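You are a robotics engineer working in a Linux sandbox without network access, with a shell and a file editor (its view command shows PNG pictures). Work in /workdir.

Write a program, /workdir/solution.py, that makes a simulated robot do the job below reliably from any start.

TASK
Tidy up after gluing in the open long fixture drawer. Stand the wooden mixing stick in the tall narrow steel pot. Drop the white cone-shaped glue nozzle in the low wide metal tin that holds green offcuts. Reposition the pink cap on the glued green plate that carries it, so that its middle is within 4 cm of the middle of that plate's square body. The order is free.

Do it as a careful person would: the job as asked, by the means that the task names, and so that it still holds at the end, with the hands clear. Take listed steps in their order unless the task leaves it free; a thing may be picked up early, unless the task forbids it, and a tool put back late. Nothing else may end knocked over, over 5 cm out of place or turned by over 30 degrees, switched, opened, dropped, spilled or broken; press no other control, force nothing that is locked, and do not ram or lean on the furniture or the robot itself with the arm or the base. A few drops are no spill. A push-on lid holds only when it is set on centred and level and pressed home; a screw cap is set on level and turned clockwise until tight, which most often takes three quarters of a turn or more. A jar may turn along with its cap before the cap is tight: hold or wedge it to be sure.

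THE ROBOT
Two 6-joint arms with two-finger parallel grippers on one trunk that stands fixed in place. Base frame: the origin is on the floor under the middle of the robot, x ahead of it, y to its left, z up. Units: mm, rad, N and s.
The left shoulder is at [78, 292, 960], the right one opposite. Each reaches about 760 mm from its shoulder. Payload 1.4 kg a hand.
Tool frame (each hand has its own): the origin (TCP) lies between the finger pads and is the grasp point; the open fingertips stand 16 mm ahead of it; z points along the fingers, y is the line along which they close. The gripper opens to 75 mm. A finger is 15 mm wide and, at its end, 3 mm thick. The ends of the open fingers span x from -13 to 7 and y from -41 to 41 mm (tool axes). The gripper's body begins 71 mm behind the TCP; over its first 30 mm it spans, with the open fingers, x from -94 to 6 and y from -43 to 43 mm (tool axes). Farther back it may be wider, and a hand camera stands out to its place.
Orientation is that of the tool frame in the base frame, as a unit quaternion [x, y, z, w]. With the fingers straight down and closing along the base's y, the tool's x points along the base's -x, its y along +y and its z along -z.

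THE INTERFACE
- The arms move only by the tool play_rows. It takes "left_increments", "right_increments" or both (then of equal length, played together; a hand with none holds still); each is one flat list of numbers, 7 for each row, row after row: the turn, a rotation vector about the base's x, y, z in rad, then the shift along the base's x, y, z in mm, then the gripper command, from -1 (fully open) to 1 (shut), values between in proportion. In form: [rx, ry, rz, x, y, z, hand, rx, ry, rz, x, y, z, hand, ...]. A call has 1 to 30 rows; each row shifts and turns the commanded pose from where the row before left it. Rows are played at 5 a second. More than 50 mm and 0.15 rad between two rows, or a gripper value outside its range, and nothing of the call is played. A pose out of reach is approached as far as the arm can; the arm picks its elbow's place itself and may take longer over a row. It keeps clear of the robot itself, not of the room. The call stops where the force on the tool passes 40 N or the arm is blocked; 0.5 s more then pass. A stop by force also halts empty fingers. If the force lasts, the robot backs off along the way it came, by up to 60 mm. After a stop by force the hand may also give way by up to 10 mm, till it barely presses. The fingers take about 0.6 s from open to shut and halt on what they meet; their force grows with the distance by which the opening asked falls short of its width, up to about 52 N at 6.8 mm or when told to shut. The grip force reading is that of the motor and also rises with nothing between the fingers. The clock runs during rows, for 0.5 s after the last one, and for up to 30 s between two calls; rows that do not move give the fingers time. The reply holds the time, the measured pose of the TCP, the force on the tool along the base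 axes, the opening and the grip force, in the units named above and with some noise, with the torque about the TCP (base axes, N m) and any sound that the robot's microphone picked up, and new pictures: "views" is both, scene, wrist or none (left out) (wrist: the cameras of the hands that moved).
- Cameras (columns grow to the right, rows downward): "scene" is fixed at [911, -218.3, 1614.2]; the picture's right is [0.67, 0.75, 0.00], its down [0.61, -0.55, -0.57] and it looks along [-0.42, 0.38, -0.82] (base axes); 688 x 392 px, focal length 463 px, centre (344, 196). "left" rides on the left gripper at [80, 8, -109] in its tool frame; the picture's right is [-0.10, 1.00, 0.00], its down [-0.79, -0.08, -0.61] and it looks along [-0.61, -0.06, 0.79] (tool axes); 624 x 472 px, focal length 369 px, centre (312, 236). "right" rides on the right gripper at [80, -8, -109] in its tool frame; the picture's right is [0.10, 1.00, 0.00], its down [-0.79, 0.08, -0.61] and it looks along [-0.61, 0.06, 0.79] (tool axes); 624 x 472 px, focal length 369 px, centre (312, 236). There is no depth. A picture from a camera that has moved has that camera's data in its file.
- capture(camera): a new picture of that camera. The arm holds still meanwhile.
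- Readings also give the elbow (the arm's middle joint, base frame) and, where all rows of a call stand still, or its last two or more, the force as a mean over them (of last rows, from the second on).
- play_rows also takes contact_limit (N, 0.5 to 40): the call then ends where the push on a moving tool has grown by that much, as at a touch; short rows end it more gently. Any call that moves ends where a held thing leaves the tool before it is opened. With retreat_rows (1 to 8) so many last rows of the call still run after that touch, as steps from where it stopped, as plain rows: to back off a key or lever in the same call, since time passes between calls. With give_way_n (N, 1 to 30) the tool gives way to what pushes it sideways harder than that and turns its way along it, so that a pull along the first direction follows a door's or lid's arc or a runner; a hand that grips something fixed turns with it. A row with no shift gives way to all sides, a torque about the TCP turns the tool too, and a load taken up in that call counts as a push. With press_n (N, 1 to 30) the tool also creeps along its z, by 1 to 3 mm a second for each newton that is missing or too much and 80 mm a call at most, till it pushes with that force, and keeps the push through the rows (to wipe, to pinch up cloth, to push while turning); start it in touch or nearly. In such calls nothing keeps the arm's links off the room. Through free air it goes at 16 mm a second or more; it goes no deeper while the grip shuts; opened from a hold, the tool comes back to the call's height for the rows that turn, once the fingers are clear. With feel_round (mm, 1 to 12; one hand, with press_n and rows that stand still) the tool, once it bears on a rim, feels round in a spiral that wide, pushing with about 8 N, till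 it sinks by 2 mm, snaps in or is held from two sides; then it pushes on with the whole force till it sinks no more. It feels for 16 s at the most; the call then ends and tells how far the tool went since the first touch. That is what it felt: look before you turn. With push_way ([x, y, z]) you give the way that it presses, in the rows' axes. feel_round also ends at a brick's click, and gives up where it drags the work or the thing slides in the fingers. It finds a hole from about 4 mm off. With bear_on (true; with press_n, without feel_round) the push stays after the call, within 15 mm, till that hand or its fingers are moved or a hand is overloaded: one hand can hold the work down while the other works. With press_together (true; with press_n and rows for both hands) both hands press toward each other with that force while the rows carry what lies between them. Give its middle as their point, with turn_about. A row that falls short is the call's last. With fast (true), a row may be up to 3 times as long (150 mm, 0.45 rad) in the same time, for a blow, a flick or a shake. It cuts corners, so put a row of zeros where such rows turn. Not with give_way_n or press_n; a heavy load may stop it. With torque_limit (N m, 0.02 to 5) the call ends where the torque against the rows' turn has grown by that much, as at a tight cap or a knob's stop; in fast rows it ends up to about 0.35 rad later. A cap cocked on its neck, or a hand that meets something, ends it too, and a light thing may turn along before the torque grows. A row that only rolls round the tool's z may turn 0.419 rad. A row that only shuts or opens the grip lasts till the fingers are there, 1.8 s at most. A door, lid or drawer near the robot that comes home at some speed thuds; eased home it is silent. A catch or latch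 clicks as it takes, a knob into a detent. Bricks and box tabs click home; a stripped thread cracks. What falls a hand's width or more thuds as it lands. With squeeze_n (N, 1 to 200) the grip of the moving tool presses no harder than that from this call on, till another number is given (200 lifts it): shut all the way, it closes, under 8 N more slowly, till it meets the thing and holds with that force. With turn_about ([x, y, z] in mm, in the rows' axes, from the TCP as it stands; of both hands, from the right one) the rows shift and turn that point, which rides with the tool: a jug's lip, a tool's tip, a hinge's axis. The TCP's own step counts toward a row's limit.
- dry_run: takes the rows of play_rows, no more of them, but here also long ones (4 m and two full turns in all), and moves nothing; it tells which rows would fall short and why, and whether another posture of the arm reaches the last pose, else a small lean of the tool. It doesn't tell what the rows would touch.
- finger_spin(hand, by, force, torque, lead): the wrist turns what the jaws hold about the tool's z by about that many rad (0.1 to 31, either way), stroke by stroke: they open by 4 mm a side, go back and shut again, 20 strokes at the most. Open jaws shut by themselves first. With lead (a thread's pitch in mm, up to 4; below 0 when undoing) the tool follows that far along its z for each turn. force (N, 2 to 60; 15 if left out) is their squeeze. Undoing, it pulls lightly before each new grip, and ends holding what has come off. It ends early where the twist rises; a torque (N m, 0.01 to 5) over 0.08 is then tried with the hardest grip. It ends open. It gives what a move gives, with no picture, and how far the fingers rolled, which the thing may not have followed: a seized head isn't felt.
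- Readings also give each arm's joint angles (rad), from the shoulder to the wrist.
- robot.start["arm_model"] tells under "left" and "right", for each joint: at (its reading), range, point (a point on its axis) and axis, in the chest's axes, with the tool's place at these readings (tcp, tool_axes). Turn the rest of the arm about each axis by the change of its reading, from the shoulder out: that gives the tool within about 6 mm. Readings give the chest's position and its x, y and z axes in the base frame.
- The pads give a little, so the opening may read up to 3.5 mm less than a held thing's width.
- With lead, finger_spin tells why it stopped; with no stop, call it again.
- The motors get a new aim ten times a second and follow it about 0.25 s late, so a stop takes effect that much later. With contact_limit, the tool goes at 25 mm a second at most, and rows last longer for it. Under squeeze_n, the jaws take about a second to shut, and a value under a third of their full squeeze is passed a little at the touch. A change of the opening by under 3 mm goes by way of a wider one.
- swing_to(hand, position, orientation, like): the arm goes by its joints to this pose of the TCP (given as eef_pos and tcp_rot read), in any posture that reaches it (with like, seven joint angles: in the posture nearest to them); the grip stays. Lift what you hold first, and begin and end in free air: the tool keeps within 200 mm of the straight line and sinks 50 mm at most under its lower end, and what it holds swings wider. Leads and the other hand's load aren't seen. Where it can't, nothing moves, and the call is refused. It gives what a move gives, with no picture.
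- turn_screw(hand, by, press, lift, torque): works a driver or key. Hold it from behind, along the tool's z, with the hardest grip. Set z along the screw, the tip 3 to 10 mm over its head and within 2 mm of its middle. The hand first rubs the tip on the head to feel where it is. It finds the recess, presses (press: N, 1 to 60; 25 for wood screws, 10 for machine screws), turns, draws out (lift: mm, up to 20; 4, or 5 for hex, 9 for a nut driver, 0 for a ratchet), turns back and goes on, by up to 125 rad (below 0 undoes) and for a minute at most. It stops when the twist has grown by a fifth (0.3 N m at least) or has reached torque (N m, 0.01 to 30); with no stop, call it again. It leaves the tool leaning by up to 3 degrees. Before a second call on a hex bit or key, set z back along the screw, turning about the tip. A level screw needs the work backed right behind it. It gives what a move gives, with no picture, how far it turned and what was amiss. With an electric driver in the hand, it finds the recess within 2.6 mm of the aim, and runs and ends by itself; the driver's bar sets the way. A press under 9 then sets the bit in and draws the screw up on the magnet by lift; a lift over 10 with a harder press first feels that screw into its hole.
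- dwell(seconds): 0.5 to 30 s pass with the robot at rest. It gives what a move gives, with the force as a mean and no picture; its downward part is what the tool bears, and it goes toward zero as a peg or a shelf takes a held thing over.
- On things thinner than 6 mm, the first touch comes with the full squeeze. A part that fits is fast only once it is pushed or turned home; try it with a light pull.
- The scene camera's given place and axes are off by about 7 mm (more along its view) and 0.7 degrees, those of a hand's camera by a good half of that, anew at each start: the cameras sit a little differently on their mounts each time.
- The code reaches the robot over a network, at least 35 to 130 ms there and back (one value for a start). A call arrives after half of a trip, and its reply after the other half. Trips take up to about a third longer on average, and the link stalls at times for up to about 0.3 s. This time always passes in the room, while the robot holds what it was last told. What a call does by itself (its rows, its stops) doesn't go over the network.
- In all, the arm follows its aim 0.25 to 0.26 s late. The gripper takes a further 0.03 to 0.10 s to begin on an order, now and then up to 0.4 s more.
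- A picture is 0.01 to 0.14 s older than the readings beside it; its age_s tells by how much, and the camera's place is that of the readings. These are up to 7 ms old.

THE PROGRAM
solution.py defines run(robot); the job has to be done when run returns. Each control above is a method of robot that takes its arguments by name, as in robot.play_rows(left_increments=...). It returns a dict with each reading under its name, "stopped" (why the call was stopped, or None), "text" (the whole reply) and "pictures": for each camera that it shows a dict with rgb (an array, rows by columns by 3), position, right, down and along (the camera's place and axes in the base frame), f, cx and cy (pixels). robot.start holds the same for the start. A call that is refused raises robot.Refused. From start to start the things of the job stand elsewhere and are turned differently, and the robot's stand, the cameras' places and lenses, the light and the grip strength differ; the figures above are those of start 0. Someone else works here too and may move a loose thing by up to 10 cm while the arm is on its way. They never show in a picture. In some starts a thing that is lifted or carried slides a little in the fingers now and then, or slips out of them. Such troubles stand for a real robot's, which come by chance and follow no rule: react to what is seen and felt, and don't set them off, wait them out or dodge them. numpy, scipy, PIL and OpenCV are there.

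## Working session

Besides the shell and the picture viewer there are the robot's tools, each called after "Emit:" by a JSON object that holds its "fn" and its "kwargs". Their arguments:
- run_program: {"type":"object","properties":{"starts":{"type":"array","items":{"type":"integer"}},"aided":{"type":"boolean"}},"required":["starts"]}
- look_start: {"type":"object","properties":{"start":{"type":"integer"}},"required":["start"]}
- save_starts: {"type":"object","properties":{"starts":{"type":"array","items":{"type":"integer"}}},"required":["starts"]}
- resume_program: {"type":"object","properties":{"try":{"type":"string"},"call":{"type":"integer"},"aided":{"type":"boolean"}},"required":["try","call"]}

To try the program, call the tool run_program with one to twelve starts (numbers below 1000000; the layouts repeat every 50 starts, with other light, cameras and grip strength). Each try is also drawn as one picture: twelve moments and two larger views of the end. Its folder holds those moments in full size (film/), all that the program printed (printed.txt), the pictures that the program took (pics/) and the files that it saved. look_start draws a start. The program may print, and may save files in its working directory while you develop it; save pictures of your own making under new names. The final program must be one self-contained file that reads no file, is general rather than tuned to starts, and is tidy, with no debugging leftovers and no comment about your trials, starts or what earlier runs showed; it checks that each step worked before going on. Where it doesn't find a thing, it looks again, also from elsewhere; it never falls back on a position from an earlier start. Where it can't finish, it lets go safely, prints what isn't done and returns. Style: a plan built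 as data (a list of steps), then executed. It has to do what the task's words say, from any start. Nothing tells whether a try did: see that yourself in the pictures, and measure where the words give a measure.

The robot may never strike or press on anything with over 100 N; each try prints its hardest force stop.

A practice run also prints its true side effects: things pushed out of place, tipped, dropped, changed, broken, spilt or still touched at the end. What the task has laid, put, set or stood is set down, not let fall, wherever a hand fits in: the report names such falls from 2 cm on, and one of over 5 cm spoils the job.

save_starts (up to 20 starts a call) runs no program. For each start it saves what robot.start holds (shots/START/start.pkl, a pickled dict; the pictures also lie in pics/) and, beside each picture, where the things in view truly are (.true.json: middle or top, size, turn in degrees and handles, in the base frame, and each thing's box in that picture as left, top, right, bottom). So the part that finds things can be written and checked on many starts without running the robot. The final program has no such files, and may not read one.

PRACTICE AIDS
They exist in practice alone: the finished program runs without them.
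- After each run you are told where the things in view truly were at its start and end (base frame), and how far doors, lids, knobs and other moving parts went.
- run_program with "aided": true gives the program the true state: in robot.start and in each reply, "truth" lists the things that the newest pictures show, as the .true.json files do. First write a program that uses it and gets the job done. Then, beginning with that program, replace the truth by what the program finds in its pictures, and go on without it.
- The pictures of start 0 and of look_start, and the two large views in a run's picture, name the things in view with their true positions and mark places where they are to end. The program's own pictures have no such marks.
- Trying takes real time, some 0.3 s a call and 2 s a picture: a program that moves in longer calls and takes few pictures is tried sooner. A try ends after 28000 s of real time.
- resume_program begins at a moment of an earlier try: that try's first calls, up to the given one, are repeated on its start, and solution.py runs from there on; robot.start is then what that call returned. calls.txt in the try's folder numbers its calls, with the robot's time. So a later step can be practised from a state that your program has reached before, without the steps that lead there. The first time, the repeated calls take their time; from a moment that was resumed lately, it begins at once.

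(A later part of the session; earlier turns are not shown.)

```bash
cd /workdir; cat src/c_arm.py src/d_things.py; cat dev/lib.py
```

```text
# ---------------------------------------------------------------- the arm

OPEN = 75.0
TIP_CORNERS = np.array([(7.0, 0, 16), (-10, 0, 16)])
FINGER_BALLS = np.array([(x, side, z, r) for z, side, r, xs in [(0, 3.5, 3.5, (3, -6, -16)), (-15, 5.5, 5.5, (1, -12, -26)),
                                                              (-30, 8, 8, (-1, -20, -38)), (-50, 12, 12, (-5, -30, -55, -78))]
                         for x in xs], float)
PALM_BALLS = np.array([(x, y, -86, 17) for x in (-10, -44, -78) for y in (-28, 0, 28)]
                      + [(-44, 0, z, 32) for z in (-115, -145, -175)]
                      + [(x, 5, -121, 8) for x in (0, 20, 40, 60)] + [(87, 8, -118, 19)], float)
FINGER_OUTLINE = np.array([[(-9, -0.4, 11), (-35, 0.8, -21)], [(5, 4.3, 12), (6, 6.8, -4)], [(6, 8.7, -12), (6, 17.7, -34)]])
FRICTION = np.radians([0.12, 0.6, 0.35, 0.25, 0.33, 0.25])

# What the readings are off by: the joints, the arm's foot, the camera on its mount, and the rest at this posture.
JOINTS, FOOT, MOUNT, REST = slice(0, 6), slice(6, 9), slice(9, 15), slice(15, 21)
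USUAL_ERRORS = np.r_[np.radians([1, 0.7, 0.7, 3, 2, 1.5]), 14, 14, 4, [0.007] * 3, 2.5, 2.5, 5, [0.004] * 3, [1.5] * 3]


def both_fingers(points, opening):
    """Points of one finger, given from its inner face, on both fingers."""
    one = np.array(points, float)
    one[:, 1] += opening / 2
    other = one.copy()
    other[:, 1] *= -1
    return np.r_[one, other]


class Kinematics:
    """The chain of one arm in the base frame: a swivel, three pitch joints, a wrist yaw and a roll."""

    def __init__(self, start, side):
        model = start["arm_model"][side]
        points, axes, at = np.array(model["point"]) + start["chest position"], np.array(model["axis"]), model["at"]
        self.range = np.array(model["range"])[[0, 1, 3, 4, 5, 6]]
        self.foot = np.r_[points[0, :2], points[1, 2]]
        self.shoulder = length(points[1] - self.foot)
        forearm = points[4] - points[3]
        self.upper, self.fore = length(points[3] - points[1]), length(forearm)
        self.bend = at[1] + at[3] - np.arctan2(length(forearm[:2]), forearm[2])
        self.wrist = abs((points[5] - points[4]) @ np.cross(axes[4], axes[5]))
        centre = points[5] + axes[5] * ((points[4] - points[5]) @ axes[5])
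        self.tool = np.array(model["tool_axes"]) @ (np.array(model["tcp"]) + start["chest position"] - centre)

    def chain(self, joints):
        """The tool's place and axes, and balls (x, y, z, radius) that cover the links."""
        q = np.moveaxis(np.asarray(joints, float), -1, 0)[..., None]
        out = heading(-q[0, ..., 0])

        def way(pitch):
            return np.sin(pitch) * out + np.cos(pitch) * UP

        elbow = self.foot + self.shoulder * out + self.upper * way(q[1])
        wrist = elbow + self.fore * way(q[1] + q[2] - self.bend)
        down, ahead = way(q[1] + q[2] + q[3]), way(q[1] + q[2] + q[3] - np.pi / 2)
        centre = wrist + self.wrist * down
        z = np.sin(q[4]) * down - np.cos(q[4]) * np.cross(UP, out)
        x = -np.cos(q[5]) * ahead + np.sin(q[5]) * np.cross(z, ahead)
        axes = np.stack([x, np.cross(z, x), z], -1)
        links = np.stack([elbow, (2 * elbow + wrist) / 3, (elbow + 2 * wrist) / 3, wrist, centre, centre + 62 * ahead], -2)
        radii = np.broadcast_to(np.array([50.0, 40, 40, 45, 38, 42])[:, None], links.shape[:-1] + (1,))
        return centre + axes @ self.tool, axes, np.concatenate([links, radii], -1)

    def solve(self, place, axes):
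        """The joints for a pose of the tool, and by how many mm the arm could stretch farther."""
        centre = place - axes @ self.tool - self.foot
        bearing = np.arctan2(centre[..., 1], centre[..., 0])
        out, z = heading(bearing), axes[..., 2]
        tilt = np.arctan2(dot(z, out), -z[..., 2])
        yaw = np.pi / 2 + np.arcsin(np.clip(dot(z, np.cross(UP, out)), -1, 1))
        far = length(centre[..., :2]) - self.shoulder - self.wrist * np.sin(tilt)
        high = centre[..., 2] + self.wrist * np.cos(tilt)
        span = np.hypot(far, high)
        fold = np.arccos(np.clip((span ** 2 - self.upper ** 2 - self.fore ** 2) / (2 * self.upper * self.fore), -1, 1))
        lift = np.arctan2(far, high) - np.arctan2(self.fore * np.sin(fold), self.upper + self.fore * np.cos(fold))
        ahead = out * np.cos(tilt)[..., None] + UP * np.sin(tilt)[..., None]
        roll = np.arctan2(-dot(axes[..., 1], ahead), -dot(axes[..., 0], ahead))
        joints = vec(-bearing, lift, fold + self.bend, np.pi - tilt - lift - fold - self.bend, yaw, roll)
        return joints, self.upper + self.fore - span


class Arm:
    """One arm in the drawer's frame. It learns from its camera where it truly is, and moves against its friction."""

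    def __init__(self, robot, side, origin, axes):
        self.robot, self.side, self.origin, self.axes = robot, side, origin, axes
        self.kinematics = Kinematics(robot.start, side)
        self.errors, self.spread = np.zeros(21), np.diag(USUAL_ERRORS ** 2)
        self.grip = OPEN
        self.read(robot.start)
        self.take_up_from_here()
        place, axes = self.aim
        lens = View(robot.start["pictures"][side])
        self.lens_place, self.lens_axes = (lens.place - place) @ axes, axes.T @ lens.axes

    def read(self, reply):
        self.reading = (np.array(reply[self.side + "_eef_pos"], float),
                        Rotation.from_quat(reply[self.side + "_tcp_rot"]).as_matrix())
        self.joints = self.kinematics.solve(*self.reading)[0]
        self.opening = reply[self.side + "_width"]

    def take_up_from_here(self):
        self.aim, self.wanted = self.reading, self.joints
        self.rising, self.lead = np.zeros(6, int), np.array([-FRICTION, FRICTION])

    # Where it is.

    def pose(self, joints=None, errors=None):
        """The true place and axes of the tool at these joint readings."""
        errors = self.errors if errors is None else errors
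        place, axes, _ = self.kinematics.chain((self.joints if joints is None else joints) + errors[..., JOINTS])
        rest = errors[..., REST]
        return (place - self.origin) @ self.axes + errors[..., FOOT] + rest[..., 3:], turn(rest[..., :3]) @ self.axes.T @ axes

    def solve(self, place, axes):
        """The joint readings for a true pose, and the room (as mm) that is left to the reach and the joints' ends."""
        rest = self.errors[REST]
        joints, spare = self.kinematics.solve((place - self.errors[FOOT] - rest[3:]) @ self.axes.T + self.origin,
                                              self.axes @ turn(-rest[:3]) @ axes)
        joints = joints - self.errors[JOINTS]
        low, high = self.kinematics.range.T
        return joints, np.minimum(spare - 6, 150 * np.minimum(joints - low, high - joints).min(-1) - 3)

    def balls(self, joints, opening, load=np.zeros((0, 4))):
        """Balls that cover the load (given in the tool's frame), the fingers but for their tips, the hand and the links."""
        place, axes = self.pose(joints)
        local = np.r_[load, both_fingers(FINGER_BALLS, opening), PALM_BALLS]
        hand = place[..., None, :] + local[:, :3] @ np.swapaxes(axes, -1, -2)
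        links = self.kinematics.chain(joints + self.errors[JOINTS])[2]
        middles = np.concatenate([hand, (links[..., :3] - self.origin) @ self.axes + self.errors[FOOT]], -2)
        return middles, np.r_[local[:, 3], links.reshape(-1, 6, 4)[0, :, 3]]

    def camera(self, errors):
        place, axes = self.pose(errors=errors)
        mount = errors[..., MOUNT]
        return (place + apply(axes, self.lens_place + mount[..., 3:] @ self.lens_axes.T),
                axes @ self.lens_axes @ turn(mount[..., :3]))

    def learn(self, view, field, clear, edges, parts):
        """Corrects the named parts of the errors by where these edges lie in the picture."""
        steps = np.zeros(21)
        steps[parts] = 1e-4
        places, axes = self.camera(self.errors + np.diag(steps))
        slope = np.c_[turn_between(view.axes, axes) @ view.axes, (places - view.place) @ view.axes].T / 1e-4
        spread = slope @ self.spread @ slope.T + np.diag([1e-3] * 3 + [0.3] * 3) ** 2
        fit = fit_camera(view, field, clear, edges, spread)
        if fit:
            gain = self.spread @ slope.T @ np.linalg.inv(spread)
            self.errors = self.errors + gain @ fit[0]
            self.spread = self.spread - gain @ (spread - fit[1]) @ gain.T
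            view.place, view.axes = self.camera(self.errors)
        return bool(fit)

    def see(self, picture, empty):
        """The view of the hand's camera, after learning from the fingers' and the plates' outlines in it."""
        view = View(picture, *self.camera(self.errors))
        view.clear[int(0.74 * len(view.clear)):] = 0
        if empty and self.opening > OPEN - 3:
            place, axes = self.pose()
            points = np.linspace(FINGER_OUTLINE[:, 0], FINGER_OUTLINE[:, 1], 8, axis=1).reshape(-1, 3)
            along = both_fingers(np.repeat(unit(np.diff(FINGER_OUTLINE, axis=1)[:, 0]), 8, 0), 0)
            out = both_fingers(np.repeat([(0, -1, 0), (0, 1, 0), (0, 1, 0)], 8, 0), 0)
            edges = place + both_fingers(points, self.opening) @ axes.T, along @ axes.T, out @ axes.T
            self.learn(view, -1.5 * view.light, view.clear, edges, MOUNT)
        place, axes = self.pose()
        border = int(np.clip(5 * np.sqrt(self.spread[MOUNT, MOUNT][3, 3]), 4, 14))
        for piece in ([(6, 0, 16), (5, 4, 16), (6, 9, -12), (6, 0, -50), (-9, 0, 14), (-60, 0, -50)],
                      [(6, 9, -12), (6, 28, -55), (6, 0, -55)]):
            for finger in np.split(both_fingers(piece, self.opening), 2):
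                view.hide(place + finger @ axes.T, border)
        hide_overhead(view)
        view.fitted = self.learn(view, view.green, view.clear, plate_edges(view), slice(None))
        return view

    def forget_posture(self):
        self.errors[REST] = 0
        self.spread[REST, :] = self.spread[:, REST] = 0
        self.spread[REST, REST] = np.diag(USUAL_ERRORS[REST] ** 2)

    # How it moves.

    def play(self, aims, **options):
        """Plays one row for each of these joint aims."""
        for first in range(0, len(aims), 30):
            places, axes, _ = self.kinematics.chain(aims[first:first + 30])
            rows = np.c_[turn_between(np.r_[[self.aim[1]], axes[:-1]], axes), np.diff(np.r_[[self.aim[0]], places], axis=0),
                         np.full(len(places), 1 - 2 * self.grip / OPEN)]
            reply = self.robot.play_rows(**{self.side + "_increments": rows.ravel().tolist()}, **options)
            self.read(reply)
            self.aim = places[-1], axes[-1]
            if reply["stopped"] or "out of reach" in reply["text"]:
                self.take_up_from_here()
                raise Trouble(f"the arm was stopped ({reply['stopped'] or 'out of reach'})")

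    def follow(self, corners, pace):
        """Goes straight by the joints through these readings, by at most pace mm a row."""
        aims = []
        for corner in corners:
            places, axes, _ = self.kinematics.chain(np.linspace(self.wanted, corner, 9))
            far = max(length(np.diff(places, axis=0)).max(), 270 * length(turn_between(axes[:-1], axes[1:])).max())
            moving = abs(corner - self.wanted) > 0.001
            self.rising = np.where(moving, corner > self.wanted, self.rising)
            aims += list(np.linspace(self.wanted, corner, int(8 * far / pace) + 2)[1:] + self.lead[self.rising, range(6)])
            self.wanted = corner
        self.play(np.array(aims + aims[-1:]))

    def settle(self, within):
        """Works off what friction has left between the readings and where they are wanted."""
        for _ in range(5):
            miss = self.wanted - self.joints
            self.lead[self.rising, range(6)] += miss
            if length(self.pose(self.wanted)[0] - self.pose()[0]) < within:
                return
            if abs(miss).max() > 0.06:
                self.take_up_from_here()
                raise Trouble("something holds the arm up")
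            self.rising = np.where(abs(miss) > 0.0015, miss > 0, self.rising)
            self.follow([self.wanted], 20)

    def line(self, place, axes, pace):
        """Takes the tool straight to a pose nearby."""
        start, begun = self.pose(self.wanted)
        shares = np.linspace(0, 1, int(length(place - start) / pace) + 2)[1:, None]
        joints, room = self.solve(start + shares * (place - start), turn(shares * turn_between(begun, axes)) @ begun)
        if room.min() < -4:
            raise Trouble("a straight move leaves the arm's reach")
        self.follow(joints, 1.5 * pace)

    def hold_still(self, rows, **options):
        self.play(np.repeat([self.wanted + self.lead[self.rising, range(6)]], rows, 0), **options)


# ---------------------------------------------------------------- the things

def ground_at(places):
    """The height of what lies under these places in the drawer."""
    x, y = places[..., 0], places[..., 1]
    on_plate = (abs(x) < 111) & ((abs(y) < 122) | (abs(y - 337) < 122) | ((x < -72) & (abs(y - 168) < 368) & (abs(y - 168) > 47)))
    return np.where(on_plate, PLATE_Z, FLOOR_Z)


def mean_seen(values, seen):
    return (values * seen).sum(-1) / (seen.sum(-1) + 1e-3)


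class Thing:
    """A thing of the job. Its pose is its middle and its axis; on the ground it has a spot (x, y, heading)."""
    name, step, headings, sure = "", 5.0, [0.0], 0.4

    def __init__(self):
        self.middle = self.axis = None

    def lying(self, spots):
        raise NotImplementedError

    def evidence(self, view, middle, axis, blur):
        """How well each pose matches the picture (0 to 1), and which share of it the camera sees."""
        raise NotImplementedError

    def match(self, views, middle, axis, blur=0.0):
        """The match over all views, the nearer ones counting more, and the largest share seen."""
        total, weights, most = 0.0, 0.0, 0.0
        for view in views:
            parts = [self.evidence(view, middle[i:i + 8000], axis[i:i + 8000], blur) for i in range(0, len(middle), 8000)]
            good, seen = np.concatenate(parts, 1)
            weight = seen * np.minimum(1.2 * view.focal / length(middle - view.place), 1.5)
            total, weights, most = total + good * weight, weights + weight, np.maximum(most, seen)
        return total / (weights + 0.15) * ramp(most, 0.1, 0.8), most

    def best_of(self, views, trials, steps, pose):
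        """Climbs from the best of these trials. Returns the match and the pose."""
        chance, steps = np.random.default_rng(0), np.array(steps, float)
        for keep, brood in ((300, 6), (60, 15), (20, 30), (8, 50), (4, 80), (2, 120), (1, 1)):
            blur = 0.7 * steps.max(initial=0) if keep > 8 else 0.0
            scores = self.match(views, *pose(trials), blur)[0]
            trials = trials[np.argsort(-scores)[:5000]]
            if keep > 20:
                trials = trials[np.sort(np.unique(np.round(trials / steps / 3), axis=0, return_index=True)[1])]
            trials, steps = trials[:keep], steps * 0.65
            if keep > 1:
                trials = np.r_[trials, chance.normal(np.repeat(trials, brood, 0), steps)]
        middle, axis = pose(trials)
        return scores.max(), middle[0], axis[0]

    def search(self, views, within=None):
        """The best match on the ground: near where it was, or else anywhere in the drawer."""
        spots = combinations(np.arange(RAIL_X + 4, 100, self.step), np.arange(-225, 525, self.step), self.headings)
        if within:
            spots = spots[length(spots[:, :2] - self.middle[:2]) < within]
        spots = spots[self.may_lie_at(spots)]
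        return self.best_of(views, spots, [self.step, self.step, 0.03 * self.step], self.lying)

    def may_lie_at(self, spots):
        return np.ones(len(spots), bool)


class Rod(Thing):
    """A long round thing; profile gives its radius along its axis."""
    profile, rest, slope = np.zeros((2, 2)), 0.0, 0.0

    @property
    def half(self):
        return self.profile[-1, 0]

    def lying(self, spots):
        return (vec(spots[:, 0], spots[:, 1], ground_at(spots) + self.rest),
                heading(spots[:, 2]) * np.cos(self.slope) - UP * np.sin(self.slope))

    def balls(self, middle, axis):
        along = np.linspace(2 - self.half, self.half - 2, int(self.half / 5))
        return np.c_[middle + along[:, None] * axis, np.interp(along, *self.profile.T)]

    def probes(self, view, middle, axis, blur, stations):
        """Pixels on the axis at the stations, and pairs just inside and outside the sides and the two ends."""
        spine = middle[:, None] + stations[:, None] * axis[:, None]
        pixels, scale = view.pixel(spine), view.focal / length(spine - view.place)
        ends = view.pixel(middle[:, None] + np.array([[-self.half], [self.half]]) * axis[:, None])
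        along = unit(ends[:, 1:] - ends[:, :1])
        across, radius = along[..., ::-1] * [1, -1], np.interp(stations, *self.profile.T) * scale
        gap = np.maximum(blur * scale, 1.3)
        inner, outer = np.maximum(radius - gap, 0)[..., None] * across, (radius + gap)[..., None] * across
        bulge = self.profile[[0, -1], 1] * scale[:, [0, -1]] * abs(dot(unit(middle - view.place), axis))[:, None]
        outward, gap = along * [[-1], [1]], 1.5 * gap[:, [0, -1], None]
        ends = ends + bulge[..., None] * outward
        return (pixels, np.concatenate([pixels - inner, pixels + inner, ends - gap * outward], 1),
                np.concatenate([pixels - outer, pixels + outer, ends + gap * outward], 1))


class Stick(Rod):
    name, headings = "mixing stick", np.radians(np.arange(0, 180, 6))
    profile, rest = np.array([(-75, 4.5), (75, 4.5)]), 5.0

    def evidence(self, view, middle, axis, blur):
        stations = np.linspace(-68, 68, 6 if blur > 2.5 else 12)
        _, inside, outside = self.probes(view, middle, axis, blur, stations)
        seen = view.seen(inside, middle[:, 2] < 785) * view.sample(view.clear, outside)
        seen[:, -2:] *= len(stations) / 4
        contrast = view.sample(view.wood, inside) - view.sample(view.wood, outside)
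        return mean_seen(contrast, seen), seen.sum(-1) / (2.5 * len(stations))


class Nozzle(Rod):
    name, headings = "glue nozzle", np.radians(np.arange(0, 360, 10))
    profile, rest, slope = np.array([(-42.5, 10.5), (-30.5, 10.5), (-30, 8.5), (42.5, 1.7)]), 6.8, 0.12

    def evidence(self, view, middle, axis, blur):
        stations = np.array([-35, -20, -2, 16, 34.0] if blur > 2.5 else [-39, -33, -26, -17, -8, 1, 10, 19, 28, 37.0])
        spine, inside, outside = self.probes(view, middle, axis, blur, stations)
        low = middle[:, 2] < 785
        seen, spine_seen = view.seen(inside, low) * view.sample(view.clear, outside), view.seen(spine, low)
        seen[:, -2:] *= len(stations) / 5
        contrast = view.sample(view.light, inside) - view.sample(view.light, outside)
        outline = mean_seen(np.maximum(ramp(contrast, 0.03, 0.35), 0.5 * ramp(-contrast, 0.1, 0.35)), seen)
        white = mean_seen(view.sample(view.white, spine), spine_seen)
        uneven = mean_seen(abs(np.diff(view.sample(view.light, spine))), spine_seen[:, 1:] * spine_seen[:, :-1])
        return outline * white * (1 - 0.8 * ramp(uneven, 0.03, 0.15 + 0.05 * blur)), seen.sum(-1) / (2.4 * len(stations))


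class Round(Thing):
    """An upright round thing."""
    radius = height = 0.0

    @property
    def top(self):
        return self.middle[2] + self.height / 2

    def lying(self, spots):
        return vec(spots[:, 0], spots[:, 1], ground_at(spots) + self.height / 2), np.tile(UP, (len(spots), 1))

    def ring(self, middle, axis, count):
        first = unit(np.cross(axis, [0.6, 0.8, 0.01]))[:, None]
        angles = np.linspace(0, 2 * np.pi, count, endpoint=False)[:, None]
        return first * np.cos(angles) + np.cross(axis[:, None], first) * np.sin(angles)


class Cap(Round):
    name, radius, height, step = "pink cap", 35.5, 26.0, 8.0

    def balls(self, middle, axis):
        ring = middle + (self.radius - 7) * self.ring(middle[None], axis[None], 12)[0]
        return np.c_[np.r_[ring - 6 * axis, ring + 6 * axis], np.full(24, 7.0)]

    def evidence(self, view, middle, axis, blur):
        out, ray = self.ring(middle, axis, 32), unit(middle - view.place)[:, None]
        side = np.sign(dot(out, ray) * -dot(axis[:, None], ray))[..., None]
        gap = np.maximum(blur, 1.5 * length(middle - view.place) / view.focal)[:, None, None]
        edge = middle[:, None] + (11.2 * side - 2.3) * axis[:, None] + (34.1 - 1.7 * side) * out
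        inside, outside = edge - gap * out, edge + gap * out
        seen = view.seen(view.pixel(inside), middle[:, 2] < 785) * view.at(view.clear, outside)
        return mean_seen(view.at(view.pink, inside) - view.at(view.pink, outside), seen), seen.mean(-1)


class Vessel(Round):
    """An open metal vessel, known by its bright rim over a plain grey wall."""
    step = 2.5

    def may_lie_at(self, spots):
        return spots[:, 0] < -100 - self.radius

    def evidence(self, view, middle, axis, blur):
        out = self.ring(middle, axis, 20 if blur > 1 else 48)
        rim = middle[:, None] + UP * self.height / 2 + (self.radius - 1) * out
        on = view.pixel(rim)
        across = unit(view.pixel(rim + np.cross(UP, out)) - on)[..., ::-1] * [1, -1]
        gap = np.maximum(2.5 * view.focal / length(rim - view.place), 2.0)[..., None] * across
        seen = view.sample(view.clear, on + gap) * view.sample(view.clear, on - gap)
        bright = view.sample(view.light, on)
        one, other = bright - view.sample(view.light, on + gap), bright - view.sample(view.light, on - gap)
        edge = np.maximum(ramp(np.minimum(one, other), 0, 0.15), 0.6 * ramp(abs(one - other), 0.08, 0.35))
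        upper, lower = view.pixel(rim - 10 * UP), view.pixel(rim - 22 * UP)
        plain = 1 - ramp(abs(view.sample(view.light, upper) - view.sample(view.light, lower)), 0.15, 0.5)
        plain *= 1 - ramp(view.sample(view.tint, upper), 0.17, 0.3)
        return mean_seen(edge, seen) * mean_seen(plain, seen * view.sample(view.clear, lower)) ** 2, seen.mean(-1)


class Pot(Vessel):
    name, radius, height = "steel pot", 28.0, 75.0


class Tin(Vessel):
    name, radius, height = "scrap tin", 45.0, 50.0

    def evidence(self, view, middle, axis, blur):
        good, seen = super().evidence(view, middle, axis, blur)
        inside = view.pixel(middle[:, None] + 4 * UP + 18 * self.ring(middle, axis, 14))
        no_offcuts = view.sample(view.clear, inside).mean(-1) * (1 - view.sample(view.near_green, inside).max(-1))
        return good * (1 - 0.7 * no_offcuts), seen


import sys,glob; sys.path.insert(0,'/workdir/dev')
exec(''.join(open(f).read() for f in sorted(glob.glob('/workdir/src/[a-y]_*.py'))))
from common import truth,start,RW,origin,zoom,save,grid,pickle,json
np.set_printoptions(precision=2,suppress=True,linewidth=220)
def viewW(pic,o):
    v=View(pic);v.place=RW.T@(v.place-o);v.axes=RW.T@v.axes;return v
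def mark(im,uv,col=(255,0,0),k=1,r=1):
    for a in np.reshape(uv,(-1,2)):
        if abs(a).max()<3000: cv2.circle(im,tuple((a*k).astype(int).tolist()),r,col,-1)
NAMES={'mixing stick':'mixing stick','glue nozzle':'glue nozzle','pink cap':'pink cap','steel pot':'stick pot','scrap tin':'scrap tin'}
def packv(v): return (v.rgb,v.focal,v.centre,v.place,v.axes,v.clear.astype(np.uint8))
def unpackv(t):
    v=View(dict(rgb=t[0],f=t[1],cx=t[2][0],cy=t[2][1]),t[3],t[4]);v.clear=t[5].astype(np.float32);return v
def trueW(s,name): return RW.T@(np.array(truth(s)[NAMES[name]]['centre'])-origin(s))
```

```bash
cd /workdir; cat dev/common.py dev/f8.py dev/f10.py dev/f11.py dev/f6.py; cat dev/plan0.py | head -120; cat solution.py | tail -60
```

```text
import json,pickle,glob,numpy as np,cv2
from PIL import Image
from scipy.spatial.transform import Rotation as Rot
def truth(s):
    T={}
    for c in ['scene','left','right']:
        for t in json.load(open(f'/workdir/shots/{s}/pics/000_{c}.true.json'))['things']:
            T.setdefault(t['name'],t)
    return T
def start(s): return pickle.load(open(f'/workdir/shots/{s}/start.pkl','rb'))
RW=Rot.from_euler('z',-45,degrees=True).as_matrix()
def origin(s):
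    c=np.array(truth(s)['pink cap']['centre'][:2])
    d=RW[:2,:2].T@(c-[653,96.7]); d=np.round(d/50)*50
    return np.r_[np.array([646,4.7])+RW[:2,:2]@d,0]
def camW(s,c='scene'):
    p=start(s)['pictures'][c]
    R=np.array([p['right'],p['down'],p['along']]).T
    return dict(R=RW.T@R,t=RW.T@(np.array(p['position'])-origin(s)),f=p['f'],c=np.array([p['cx'],p['cy']]),rgb=p['rgb'])
def proj(C,P):
    q=(np.asarray(P,float)-C['t'])@C['R']; return q[...,:2]/q[...,2:]*C['f']+C['c']
def ray(C,uv):
    uv=np.asarray(uv,float); d=np.concatenate([(uv-C['c'])/C['f'],np.ones(uv.shape[:-1]+(1,))],-1)@C['R'].T; return d/np.linalg.norm(d,axis=-1,keepdims=True)
def tri(obs):
    A=np.zeros((3,3));b=np.zeros(3)
    for C,uv in obs:
        d=ray(C,uv);M=np.eye(3)-np.outer(d,d);A+=M;b+=M@C['t']
    P=np.linalg.solve(A,b); return P,[np.round(proj(C,P)-uv,1) for C,uv in obs]
def ortho(C,z,x0,x1,y0,y1,res=1.):
    X,Y=np.meshgrid(np.arange(x0,x1,res),np.arange(y0,y1,res),indexing='ij')
    uv=proj(C,np.stack([X,Y,np.full_like(X,z)],-1)).astype(np.float32)
    return cv2.remap(C['rgb'],uv[...,0]-.5,uv[...,1]-.5,cv2.INTER_CUBIC)
def zoom(rgb,box=None,k=3,step=20):
    h,w=rgb.shape[:2]; x0,y0,x1,y1=box or (0,0,w,h)
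    im=cv2.resize(np.ascontiguousarray(rgb[y0:y1,x0:x1]),None,fx=k,fy=k,interpolation=cv2.INTER_CUBIC)
    if step:
        for x in range(-(-x0//step)*step,x1,step):
            cv2.line(im,((x-x0)*k,0),((x-x0)*k,8),(255,255,0),1); cv2.putText(im,str(x),((x-x0)*k-10,20),0,.35,(255,255,0),1)
            for y in range(-(-y0//step)*step,y1,step): cv2.circle(im,((x-x0)*k,(y-y0)*k),1,(0,255,255),-1)
        for y in range(-(-y0//step)*step,y1,step):
            cv2.line(im,(0,(y-y0)*k),(8,(y-y0)*k),(255,255,0),1); cv2.putText(im,str(y),(10,(y-y0)*k+4),0,.35,(255,255,0),1)
    return im
def save(im,n='a'): Image.fromarray(np.ascontiguousarray(im)).save(f'/workdir/dev/{n}.png')
def grid(ims,cols):
    h=max(i.shape[0] for i in ims);w=max(i.shape[1] for i in ims);rows=-(-len(ims)//cols)
    G=np.zeros((rows*h,cols*w,3),np.uint8)
    for k,i in enumerate(ims):
        if i.ndim==2: i=np.dstack([i]*3)
        G[k//cols*h:k//cols*h+i.shape[0],k%cols*w:k%cols*w+i.shape[1]]=i
    return G
def camOf(r,c,o):
    p=r['pictures'][c]
    R=np.array([p['right'],p['down'],p['along']]).T
    return dict(R=RW.T@R,t=RW.T@(np.array(p['position'])-o),f=p['f'],c=np.array([p['cx'],p['cy']]),rgb=p['rgb'])
def toolOf(r,o): return RW.T@(np.array(r['left_eef_pos'])-o),RW.T@Rot.from_quat(r['left_tcp_rot']).as_matrix()
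np.set_printoptions(precision=2,suppress=True,linewidth=200)
from lib import *
import time
D=pickle.load(open('starts.pkl','rb'));ims=[]
def show(v,th,m,a,k=2,w=110):
    im=cv2.resize(v.rgb,None,fx=k,fy=k,interpolation=cv2.INTER_CUBIC)
    sp,i,o=th.probes(v,m[None],a[None],0,np.linspace(-39,37,10));mark(im,(i+o)/2,k=k)
    u=np.clip((v.pixel(m)*k).astype(int),0,[im.shape[1],im.shape[0]]);return np.pad(im,((w,w),(w,w),(0,0)))[u[1]:u[1]+2*w,u[0]:u[0]+2*w]
if __name__=='__main__':
  for s in range(int(sys.argv[1]),40,2):
    v=unpackv(D[s][0]);w=unpackv(D[s][1]);th=Nozzle();c=trueW(s,th.name);o=[]
    for V in([v],[w],[v,w]):
        if not D[s][2] and V!=[v]: continue
        sc,m,a=th.search(V);e=length(m-c);o.append('%.2f/%.0f%s'%(sc,e,'!!' if e>12 else ''))
        if e>12: ims.append(show(V[-1],th,m,a))
    print(s,*o,end=' | ')
  save(grid(ims[:24],8),'ab'[int(sys.argv[1])])
from lib import *
from f8 import show
D=pickle.load(open('starts.pkl','rb'));ims=[]
for run,s in [[('008_start20',20),('008_start0',0)],[('008_start3',3),('008_start2',2),('007_start1',1)]][int(sys.argv[1])]:
    V=[unpackv(t) for t in pickle.load(open(f'views_{run}.pkl','rb'))[2:]];th=Nozzle();c=trueW(s,th.name);sv=unpackv(D[s][0]);print('\n',s)
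    for i,v in enumerate(V):
        seen=th.evidence(v,c[None],np.array([[0,-.993,-.12]]),0)[1][0]
        if seen<.5 and i%3: continue
        sc,m,a=th.search([v,sv]);e=length(m-c);t=th.best_of([v,sv],np.array([[c[0],c[1],-np.pi/2]]),[2,2,.04],th.lying)[0]
        print('[%.1f] %.2f/%.0f%s(%.2f)'%(seen,sc,e,'!!' if e>8 else '',t),end=' ')
        if e>8: ims+=[show(v,th,m,a,1),show(sv,th,m,a)]
if ims: save(grid(ims[:24],8),'ab'[int(sys.argv[1])])
from lib import *
from f8 import show
ims=[]
for run,s in [('008_start20',20),('008_start0',0),('008_start3',3),('008_start2',2),('007_start1',1)]:
    V=[unpackv(t) for t in pickle.load(open(f'views_{run}.pkl','rb'))[2:]];th=Nozzle();c=trueW(s,th.name)
    for i,v in enumerate(V):
        if th.evidence(v,c[None],np.array([[0,-.993,-.12]]),0)[1][0]<.7: continue
        t,m,a=th.best_of([v],np.array([[c[0],c[1],-np.pi/2]]),[1.5,1.5,.03],th.lying)
        sp,_,_=th.probes(v,m[None],a[None],0,np.linspace(-39,37,10))
        im=show(v,th,m,a,1,100).copy();cv2.putText(im,'%.2f w%.2f t%.2f'%(t,v.sample(v.white,sp).mean(),v.sample(v.tint,sp).mean()),(2,14),0,.5,(255,255,0));ims.append((t,im))
ims.sort(key=lambda a:a[0]);save(grid([i[1] for i in ims[:32]],8))
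from lib import *
import time
D=pickle.load(open('starts.pkl','rb'))
for T in [globals()[n] for n in sys.argv[1].split(',')]:
    t=time.time();print(T.name)
    for s in range(40):
        v=unpackv(D[s][0]);th=T();sc,m,a=th.search([v]);e=length(m-trueW(s,T.name))
        print('%d:%.2f/%.0f%s'%(s,sc,e,'!!' if e>8 else ''),end=' ')
    print((time.time()-t)/40)
import sys; sys.path.insert(0,'/workdir/dev')
from common import *
from kin import *
BOX=np.array([((-329,-238,700),(-323,537,866)),((-323,-230,700),(160,530,760)),
((-111,-122,760),(111,122,804)),((-111,-200,798),(-72,-122,804)),((-111,205,760),(111,530,804)),
((63,-760,866),(93,600,896)),((63,-175,896),(93,-145,1600)),((93,-40,870),(110,50,940)),
((-146,-110,760),(-100,-88,798)),((-146,100,760),(-100,125,798))],float)
def hand(w):
    S=[];h=w/2
    for s in(-1,1):
        for z,xs,t in[(-15,(2,-22),5),(-30,(0,-20,-40),8),(-50,(-3,-30,-55,-82),11)]:
            S+=[(x,s*(h+t),z,t) for x in xs]
        S+=[(x,s*max(h+12,30),-80,16) for x in(-10,-44,-80)]
    S+=[(x,0,-82,18) for x in(-10,-44,-80)]+[(-44,0,z,31) for z in(-110,-140,-170)]+[(x,5,-121,7) for x in(0,20,40,60)]+[(87,8,-118,18)]
    return np.array(S,float)
def sdf(P,cyl):
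    c=BOX.mean(1);h=(BOX[:,1]-BOX[:,0])/2
    d=np.abs(P[...,None,:]-c)-h; D=(np.linalg.norm(np.maximum(d,0),axis=-1)+np.minimum(d.max(-1),0)).min(-1)
    for x,y,r,top in cyl:
        a=np.hypot(P[...,0]-x,P[...,1]-y)-r;b=P[...,2]-top
        D=np.minimum(D,np.hypot(np.maximum(a,0),np.maximum(b,0))+np.minimum(np.maximum(a,b),0))
    return D
class W:
    def __init__(s,st):
        s.S=start(st);s.a=Arm(s.S);s.o=origin(st);T=truth(st);w=lambda n:RW.T@(np.array(T[n]['centre'])-s.o)
        s.pot,s.tin,s.cap=w('stick pot'),w('scrap tin'),w('pink cap')
        s.cyl=[(*s.pot[:2],28,835),(*s.tin[:2],45,810),(*s.cap[:2],37,828)]
    def ev(s,p,R,w,cyl=None):
        q,slack=s.a.ik(p@RW.T+s.o,RW@R)
        jm=np.minimum(q-s.a.range[:,0],s.a.range[:,1]-q).min(-1)
        H=hand(w);P=p[...,None,:]+np.einsum('...ij,kj->...ki',R,H[:,:3])
        cl=(sdf(P,s.cyl if cyl is None else cyl)-H[:,3]+(-0.06*np.linalg.norm(H[:,:3],axis=1))).min(-1)
        return q,slack,jm,cl
def fr(z,y):
    z=unit(z);y=unit(y-z*(y*z).sum(-1,keepdims=True));return np.stack([np.cross(y,z),y,z],-1)
def grasps(axis,tilts,leans):
    # axis: direction from the grip to the end that goes down
    out=[];side=np.cross([0,0,1],axis)
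    for sg in(1,-1):
      for t in tilts:
        for l in leans:
            z=np.sin(np.radians(t))*axis+np.cos(np.radians(t))*np.array([0,0,-1.])
            R=Rot.from_rotvec(axis*np.radians(l)).as_matrix()@fr(z,side*sg); out.append((sg,t,l,R))
    return out
def score(q,slack,jm,cl): return np.minimum(np.minimum(slack*1.5,jm*150),cl+8)
def places(dt,leans,n=24):
    # orientations that put the tool-frame direction dt at a lean from straight down
    Rs=[];L=[]
    R0=Rot.align_vectors([[0,0,-1]],[dt])[0]
    for l in leans:
        for b in (np.arange(0,360,30) if l else [0]):
            Q=Rot.from_rotvec(np.radians(l)*np.array([np.cos(np.radians(b)),np.sin(np.radians(b)),0]))
            Rs.append((Q*Rot.from_euler('z',np.arange(n)*360/n,degrees=True)*R0).as_matrix());L+=[l]*n
    return np.concatenate(Rs),np.array(L)
if __name__=='__main__':
  np.set_printoptions(precision=2,suppress=True,linewidth=200)
  for st in [0,1,2,3,6,21,27,23]:
    w=W(st);print('start',st)
    for name,c,z,opts,reach,depth,tgt,leans,op in [('stick',(-77,-105.5),818,[(1,-40),(-1,40)],115,765,w.pot,[0,10,20],25),('noz base-down',(-202,-32),775,[(1,5)],40,770,w.tin,[0,20,40,55],35),('noz tip-down',(-202,-32),775,[(-1,28)],70,770,w.tin,[0,20,40,55],35)]:
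      for sg,off in opts:
        res=[]
        ax=np.array([0,sg,0.]);p=np.array([c[0],c[1]+off,z])
        for g,t,l,R in grasps(ax,range(-45,61,15),[-30,-20,-10,0,10,20,30]):
            e=w.ev(p,R,op); s1=score(*e)
            if s1<0: continue
            Rs,L=places(R.T@ax,leans);d=Rs@(R.T@ax)
            mid=np.array([tgt[0],tgt[1],800 if name=='stick' else 790]); P=mid+d*((depth-mid[2])/d[:,2:]-reach)
            e2=w.ev(P,Rs,op); s2=score(*e2)-L*.1; k=s2.argmax()
            res.append((min(s1,s2[k])-abs(l)*.2,g,t,l,s1,s2[k],L[k],e[0],e2[0][k]))
        res.sort(key=lambda r:-r[0])
        for r in res[:1]: print('  ',name,sg,'%.1f g%d tilt %d lean %d s1 %.0f s2 %.0f L %d'%r[:7],r[7],r[8])
        w=p-R@s.off-s.base; az=np.arctan2(w[...,1],w[...,0]); c,n=np.cos(az),np.sin(az)
        rad=np.stack([c,n,0*c],-1); tan=np.stack([-n,c,0*c],-1); z=R[...,2]
        ph=np.arctan2(dot(z,rad),-z[...,2]); q5=np.pi/2+np.arcsin(np.clip(dot(z,tan),-1,1))
        r=np.hypot(w[...,0],w[...,1])-s.r0-s.l3*np.sin(ph); h=w[...,2]+s.l3*np.cos(ph)
        D=np.hypot(r,h); e=np.arccos(np.clip((D*D-s.l1**2-s.l2**2)/(2*s.l1*s.l2),-1,1))
        q1=np.arctan2(r,h)-np.arctan2(s.l2*np.sin(e),s.l1+s.l2*np.cos(e)); q3=e+s.bend
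        ax=rad*np.cos(ph)[...,None]+UP*np.sin(ph)[...,None]
        q6=np.arctan2(-dot(R[...,1],ax),-dot(R[...,0],ax))
        return np.stack([-az,q1,q3,np.pi-ph-q1-q3,q5,q6],-1),s.l1+s.l2-D
RW=Rot.from_euler('z',-45,degrees=True).as_matrix()
BOX=np.array([((-329,-238,700),(-323,537,866)),((-323,-230,700),(160,530,760)),((-323,-230,700),(160,530,840)),
((63,-760,866),(93,600,896)),((63,-175,896),(93,-145,1600)),((93,-40,870),(110,50,940))],float)
S=[(0,s*40,12,5) for s in(-1,1)]+[(x,s*52,z,14) for s in(-1,1) for x in(-5,-45,-82) for z in(-50,-80)]+[(-44,0,z,31) for z in(-110,-140,-170)]+[(x,5,-121,7) for x in(0,30,60)]+[(87,8,-118,18)]
S=np.array(S,float)
def sdf(P):
    c=BOX.mean(1);h=(BOX[:,1]-BOX[:,0])/2
    d=np.abs(P[...,None,:]-c)-h; return (np.linalg.norm(np.maximum(d,0),axis=-1)+np.minimum(d.max(-1),0)).min(-1)
def run(robot):
    K=Kin(robot.start);rng=np.random.default_rng(int(robot.start['pictures']['left']['f']*10))
    T={t['name']:t for t in robot.start['truth']}
    c=np.array(T['pink cap']['centre'][:2]);d=np.round(RW[:2,:2].T@(c-[653,96.7])/50)*50
    o=np.r_[np.array([646,4.7])+RW[:2,:2]@d,0]
    r=robot.start
    if r['right_eef_pos'][1]>-200:
        d=(np.array([230,-330,1026])-r['right_eef_pos'])/8; r=robot.play_rows(right_increments=[0,0,0,*d,-1]*8)
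    rp=np.array(r['right_eef_pos'])+[20,0,120]
    def clear(q):
        c=K.chain(q);P=c['p'][:,None]+np.einsum('nij,kj->nki',c['R'],S[:,:3])
        P=np.concatenate([P,np.stack([c['w4'],c['w5']+c['ax']*65,(c['w4']+c['el'])/2],1)],1);rad=np.r_[S[:,3],45,42,45]
        D=np.minimum(sdf((P-o)@RW),np.linalg.norm(P-rp,axis=-1)-190)
        D=np.minimum(D,P[...,0]-110)
        return (D-rad).min(1)
    Q=rng.uniform([0,0,.6,-.8,.3,-1.8],[1.1,1.3,2.2,1.4,2.85,1.8],(300000,6))
    p,R=K.fk(Q);cp=p+R@[80,8,-109];look=R@unit([-.45,-.06,.89])
    hit=(cp+look*((803-cp[:,2])/look[:,2])[:,None]-o)@RW
    ok=(look[:,2]<-.4)&(np.hypot(hit[:,0]+30,hit[:,1]+10)<60)&(cp[:,2]<1080)&(cp[:,2]>900)
    Q=Q[ok];Q=Q[clear(Q)>20];print(len(Q))
    q=np.array(r['left_joint angles'])[[0,1,3,4,5,6]];cp,cR=K.fk(q);LOG=[];done=[q]
    for i in range(18):
        cand=Q[rng.choice(len(Q),30)];nov=np.linalg.norm(cand[:,None]-np.array(done),axis=-1).min(1)
        for g in cand[np.argsort(-nov)]:
            if clear(np.linspace(q,g,20)[1:]).min()>12: break
        else: continue
        n=2
        while True:
            P,Rs=K.fk(np.linspace(q,g,n+1));P[0],Rs[0]=cp,cR;dp=np.diff(P,axis=0);dr=Rot.from_matrix(Rs[1:]@Rs[:-1].transpose(0,2,1)).as_rotvec()
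            if np.linalg.norm(dp,axis=1).max()<35 and np.linalg.norm(dr,axis=1).max()<.13: break
            n+=1
        rows=np.c_[dr,dp,-np.ones(n)];rows=np.r_[rows,[[0]*6+[-1]]]
        for k in range(0,len(rows),30):
            r=robot.play_rows(left_increments=rows[k:k+30].ravel().tolist(),**({'views':'wrist'} if k+30>=len(rows) else {}))
            ex=[l for l in r['text'].split('\n') if not l.startswith(('t:','left_','right_','chest','left joints'))]
            if ex or r['stopped']: break
        qm=np.array(r['left_joint angles'])[[0,1,3,4,5,6]]
        if ex: print(i,g,ex)
        if ex or r['stopped']: q=qm
        else: q=g
        cp,cR=K.fk(q);done.append(g)
        if r['pictures']: LOG.append(dict(r,tag=str(i),o=o,goal=g))
    pickle.dump([dict(robot.start,tag='s',o=o)]+LOG,open('log.pkl','wb'))
```

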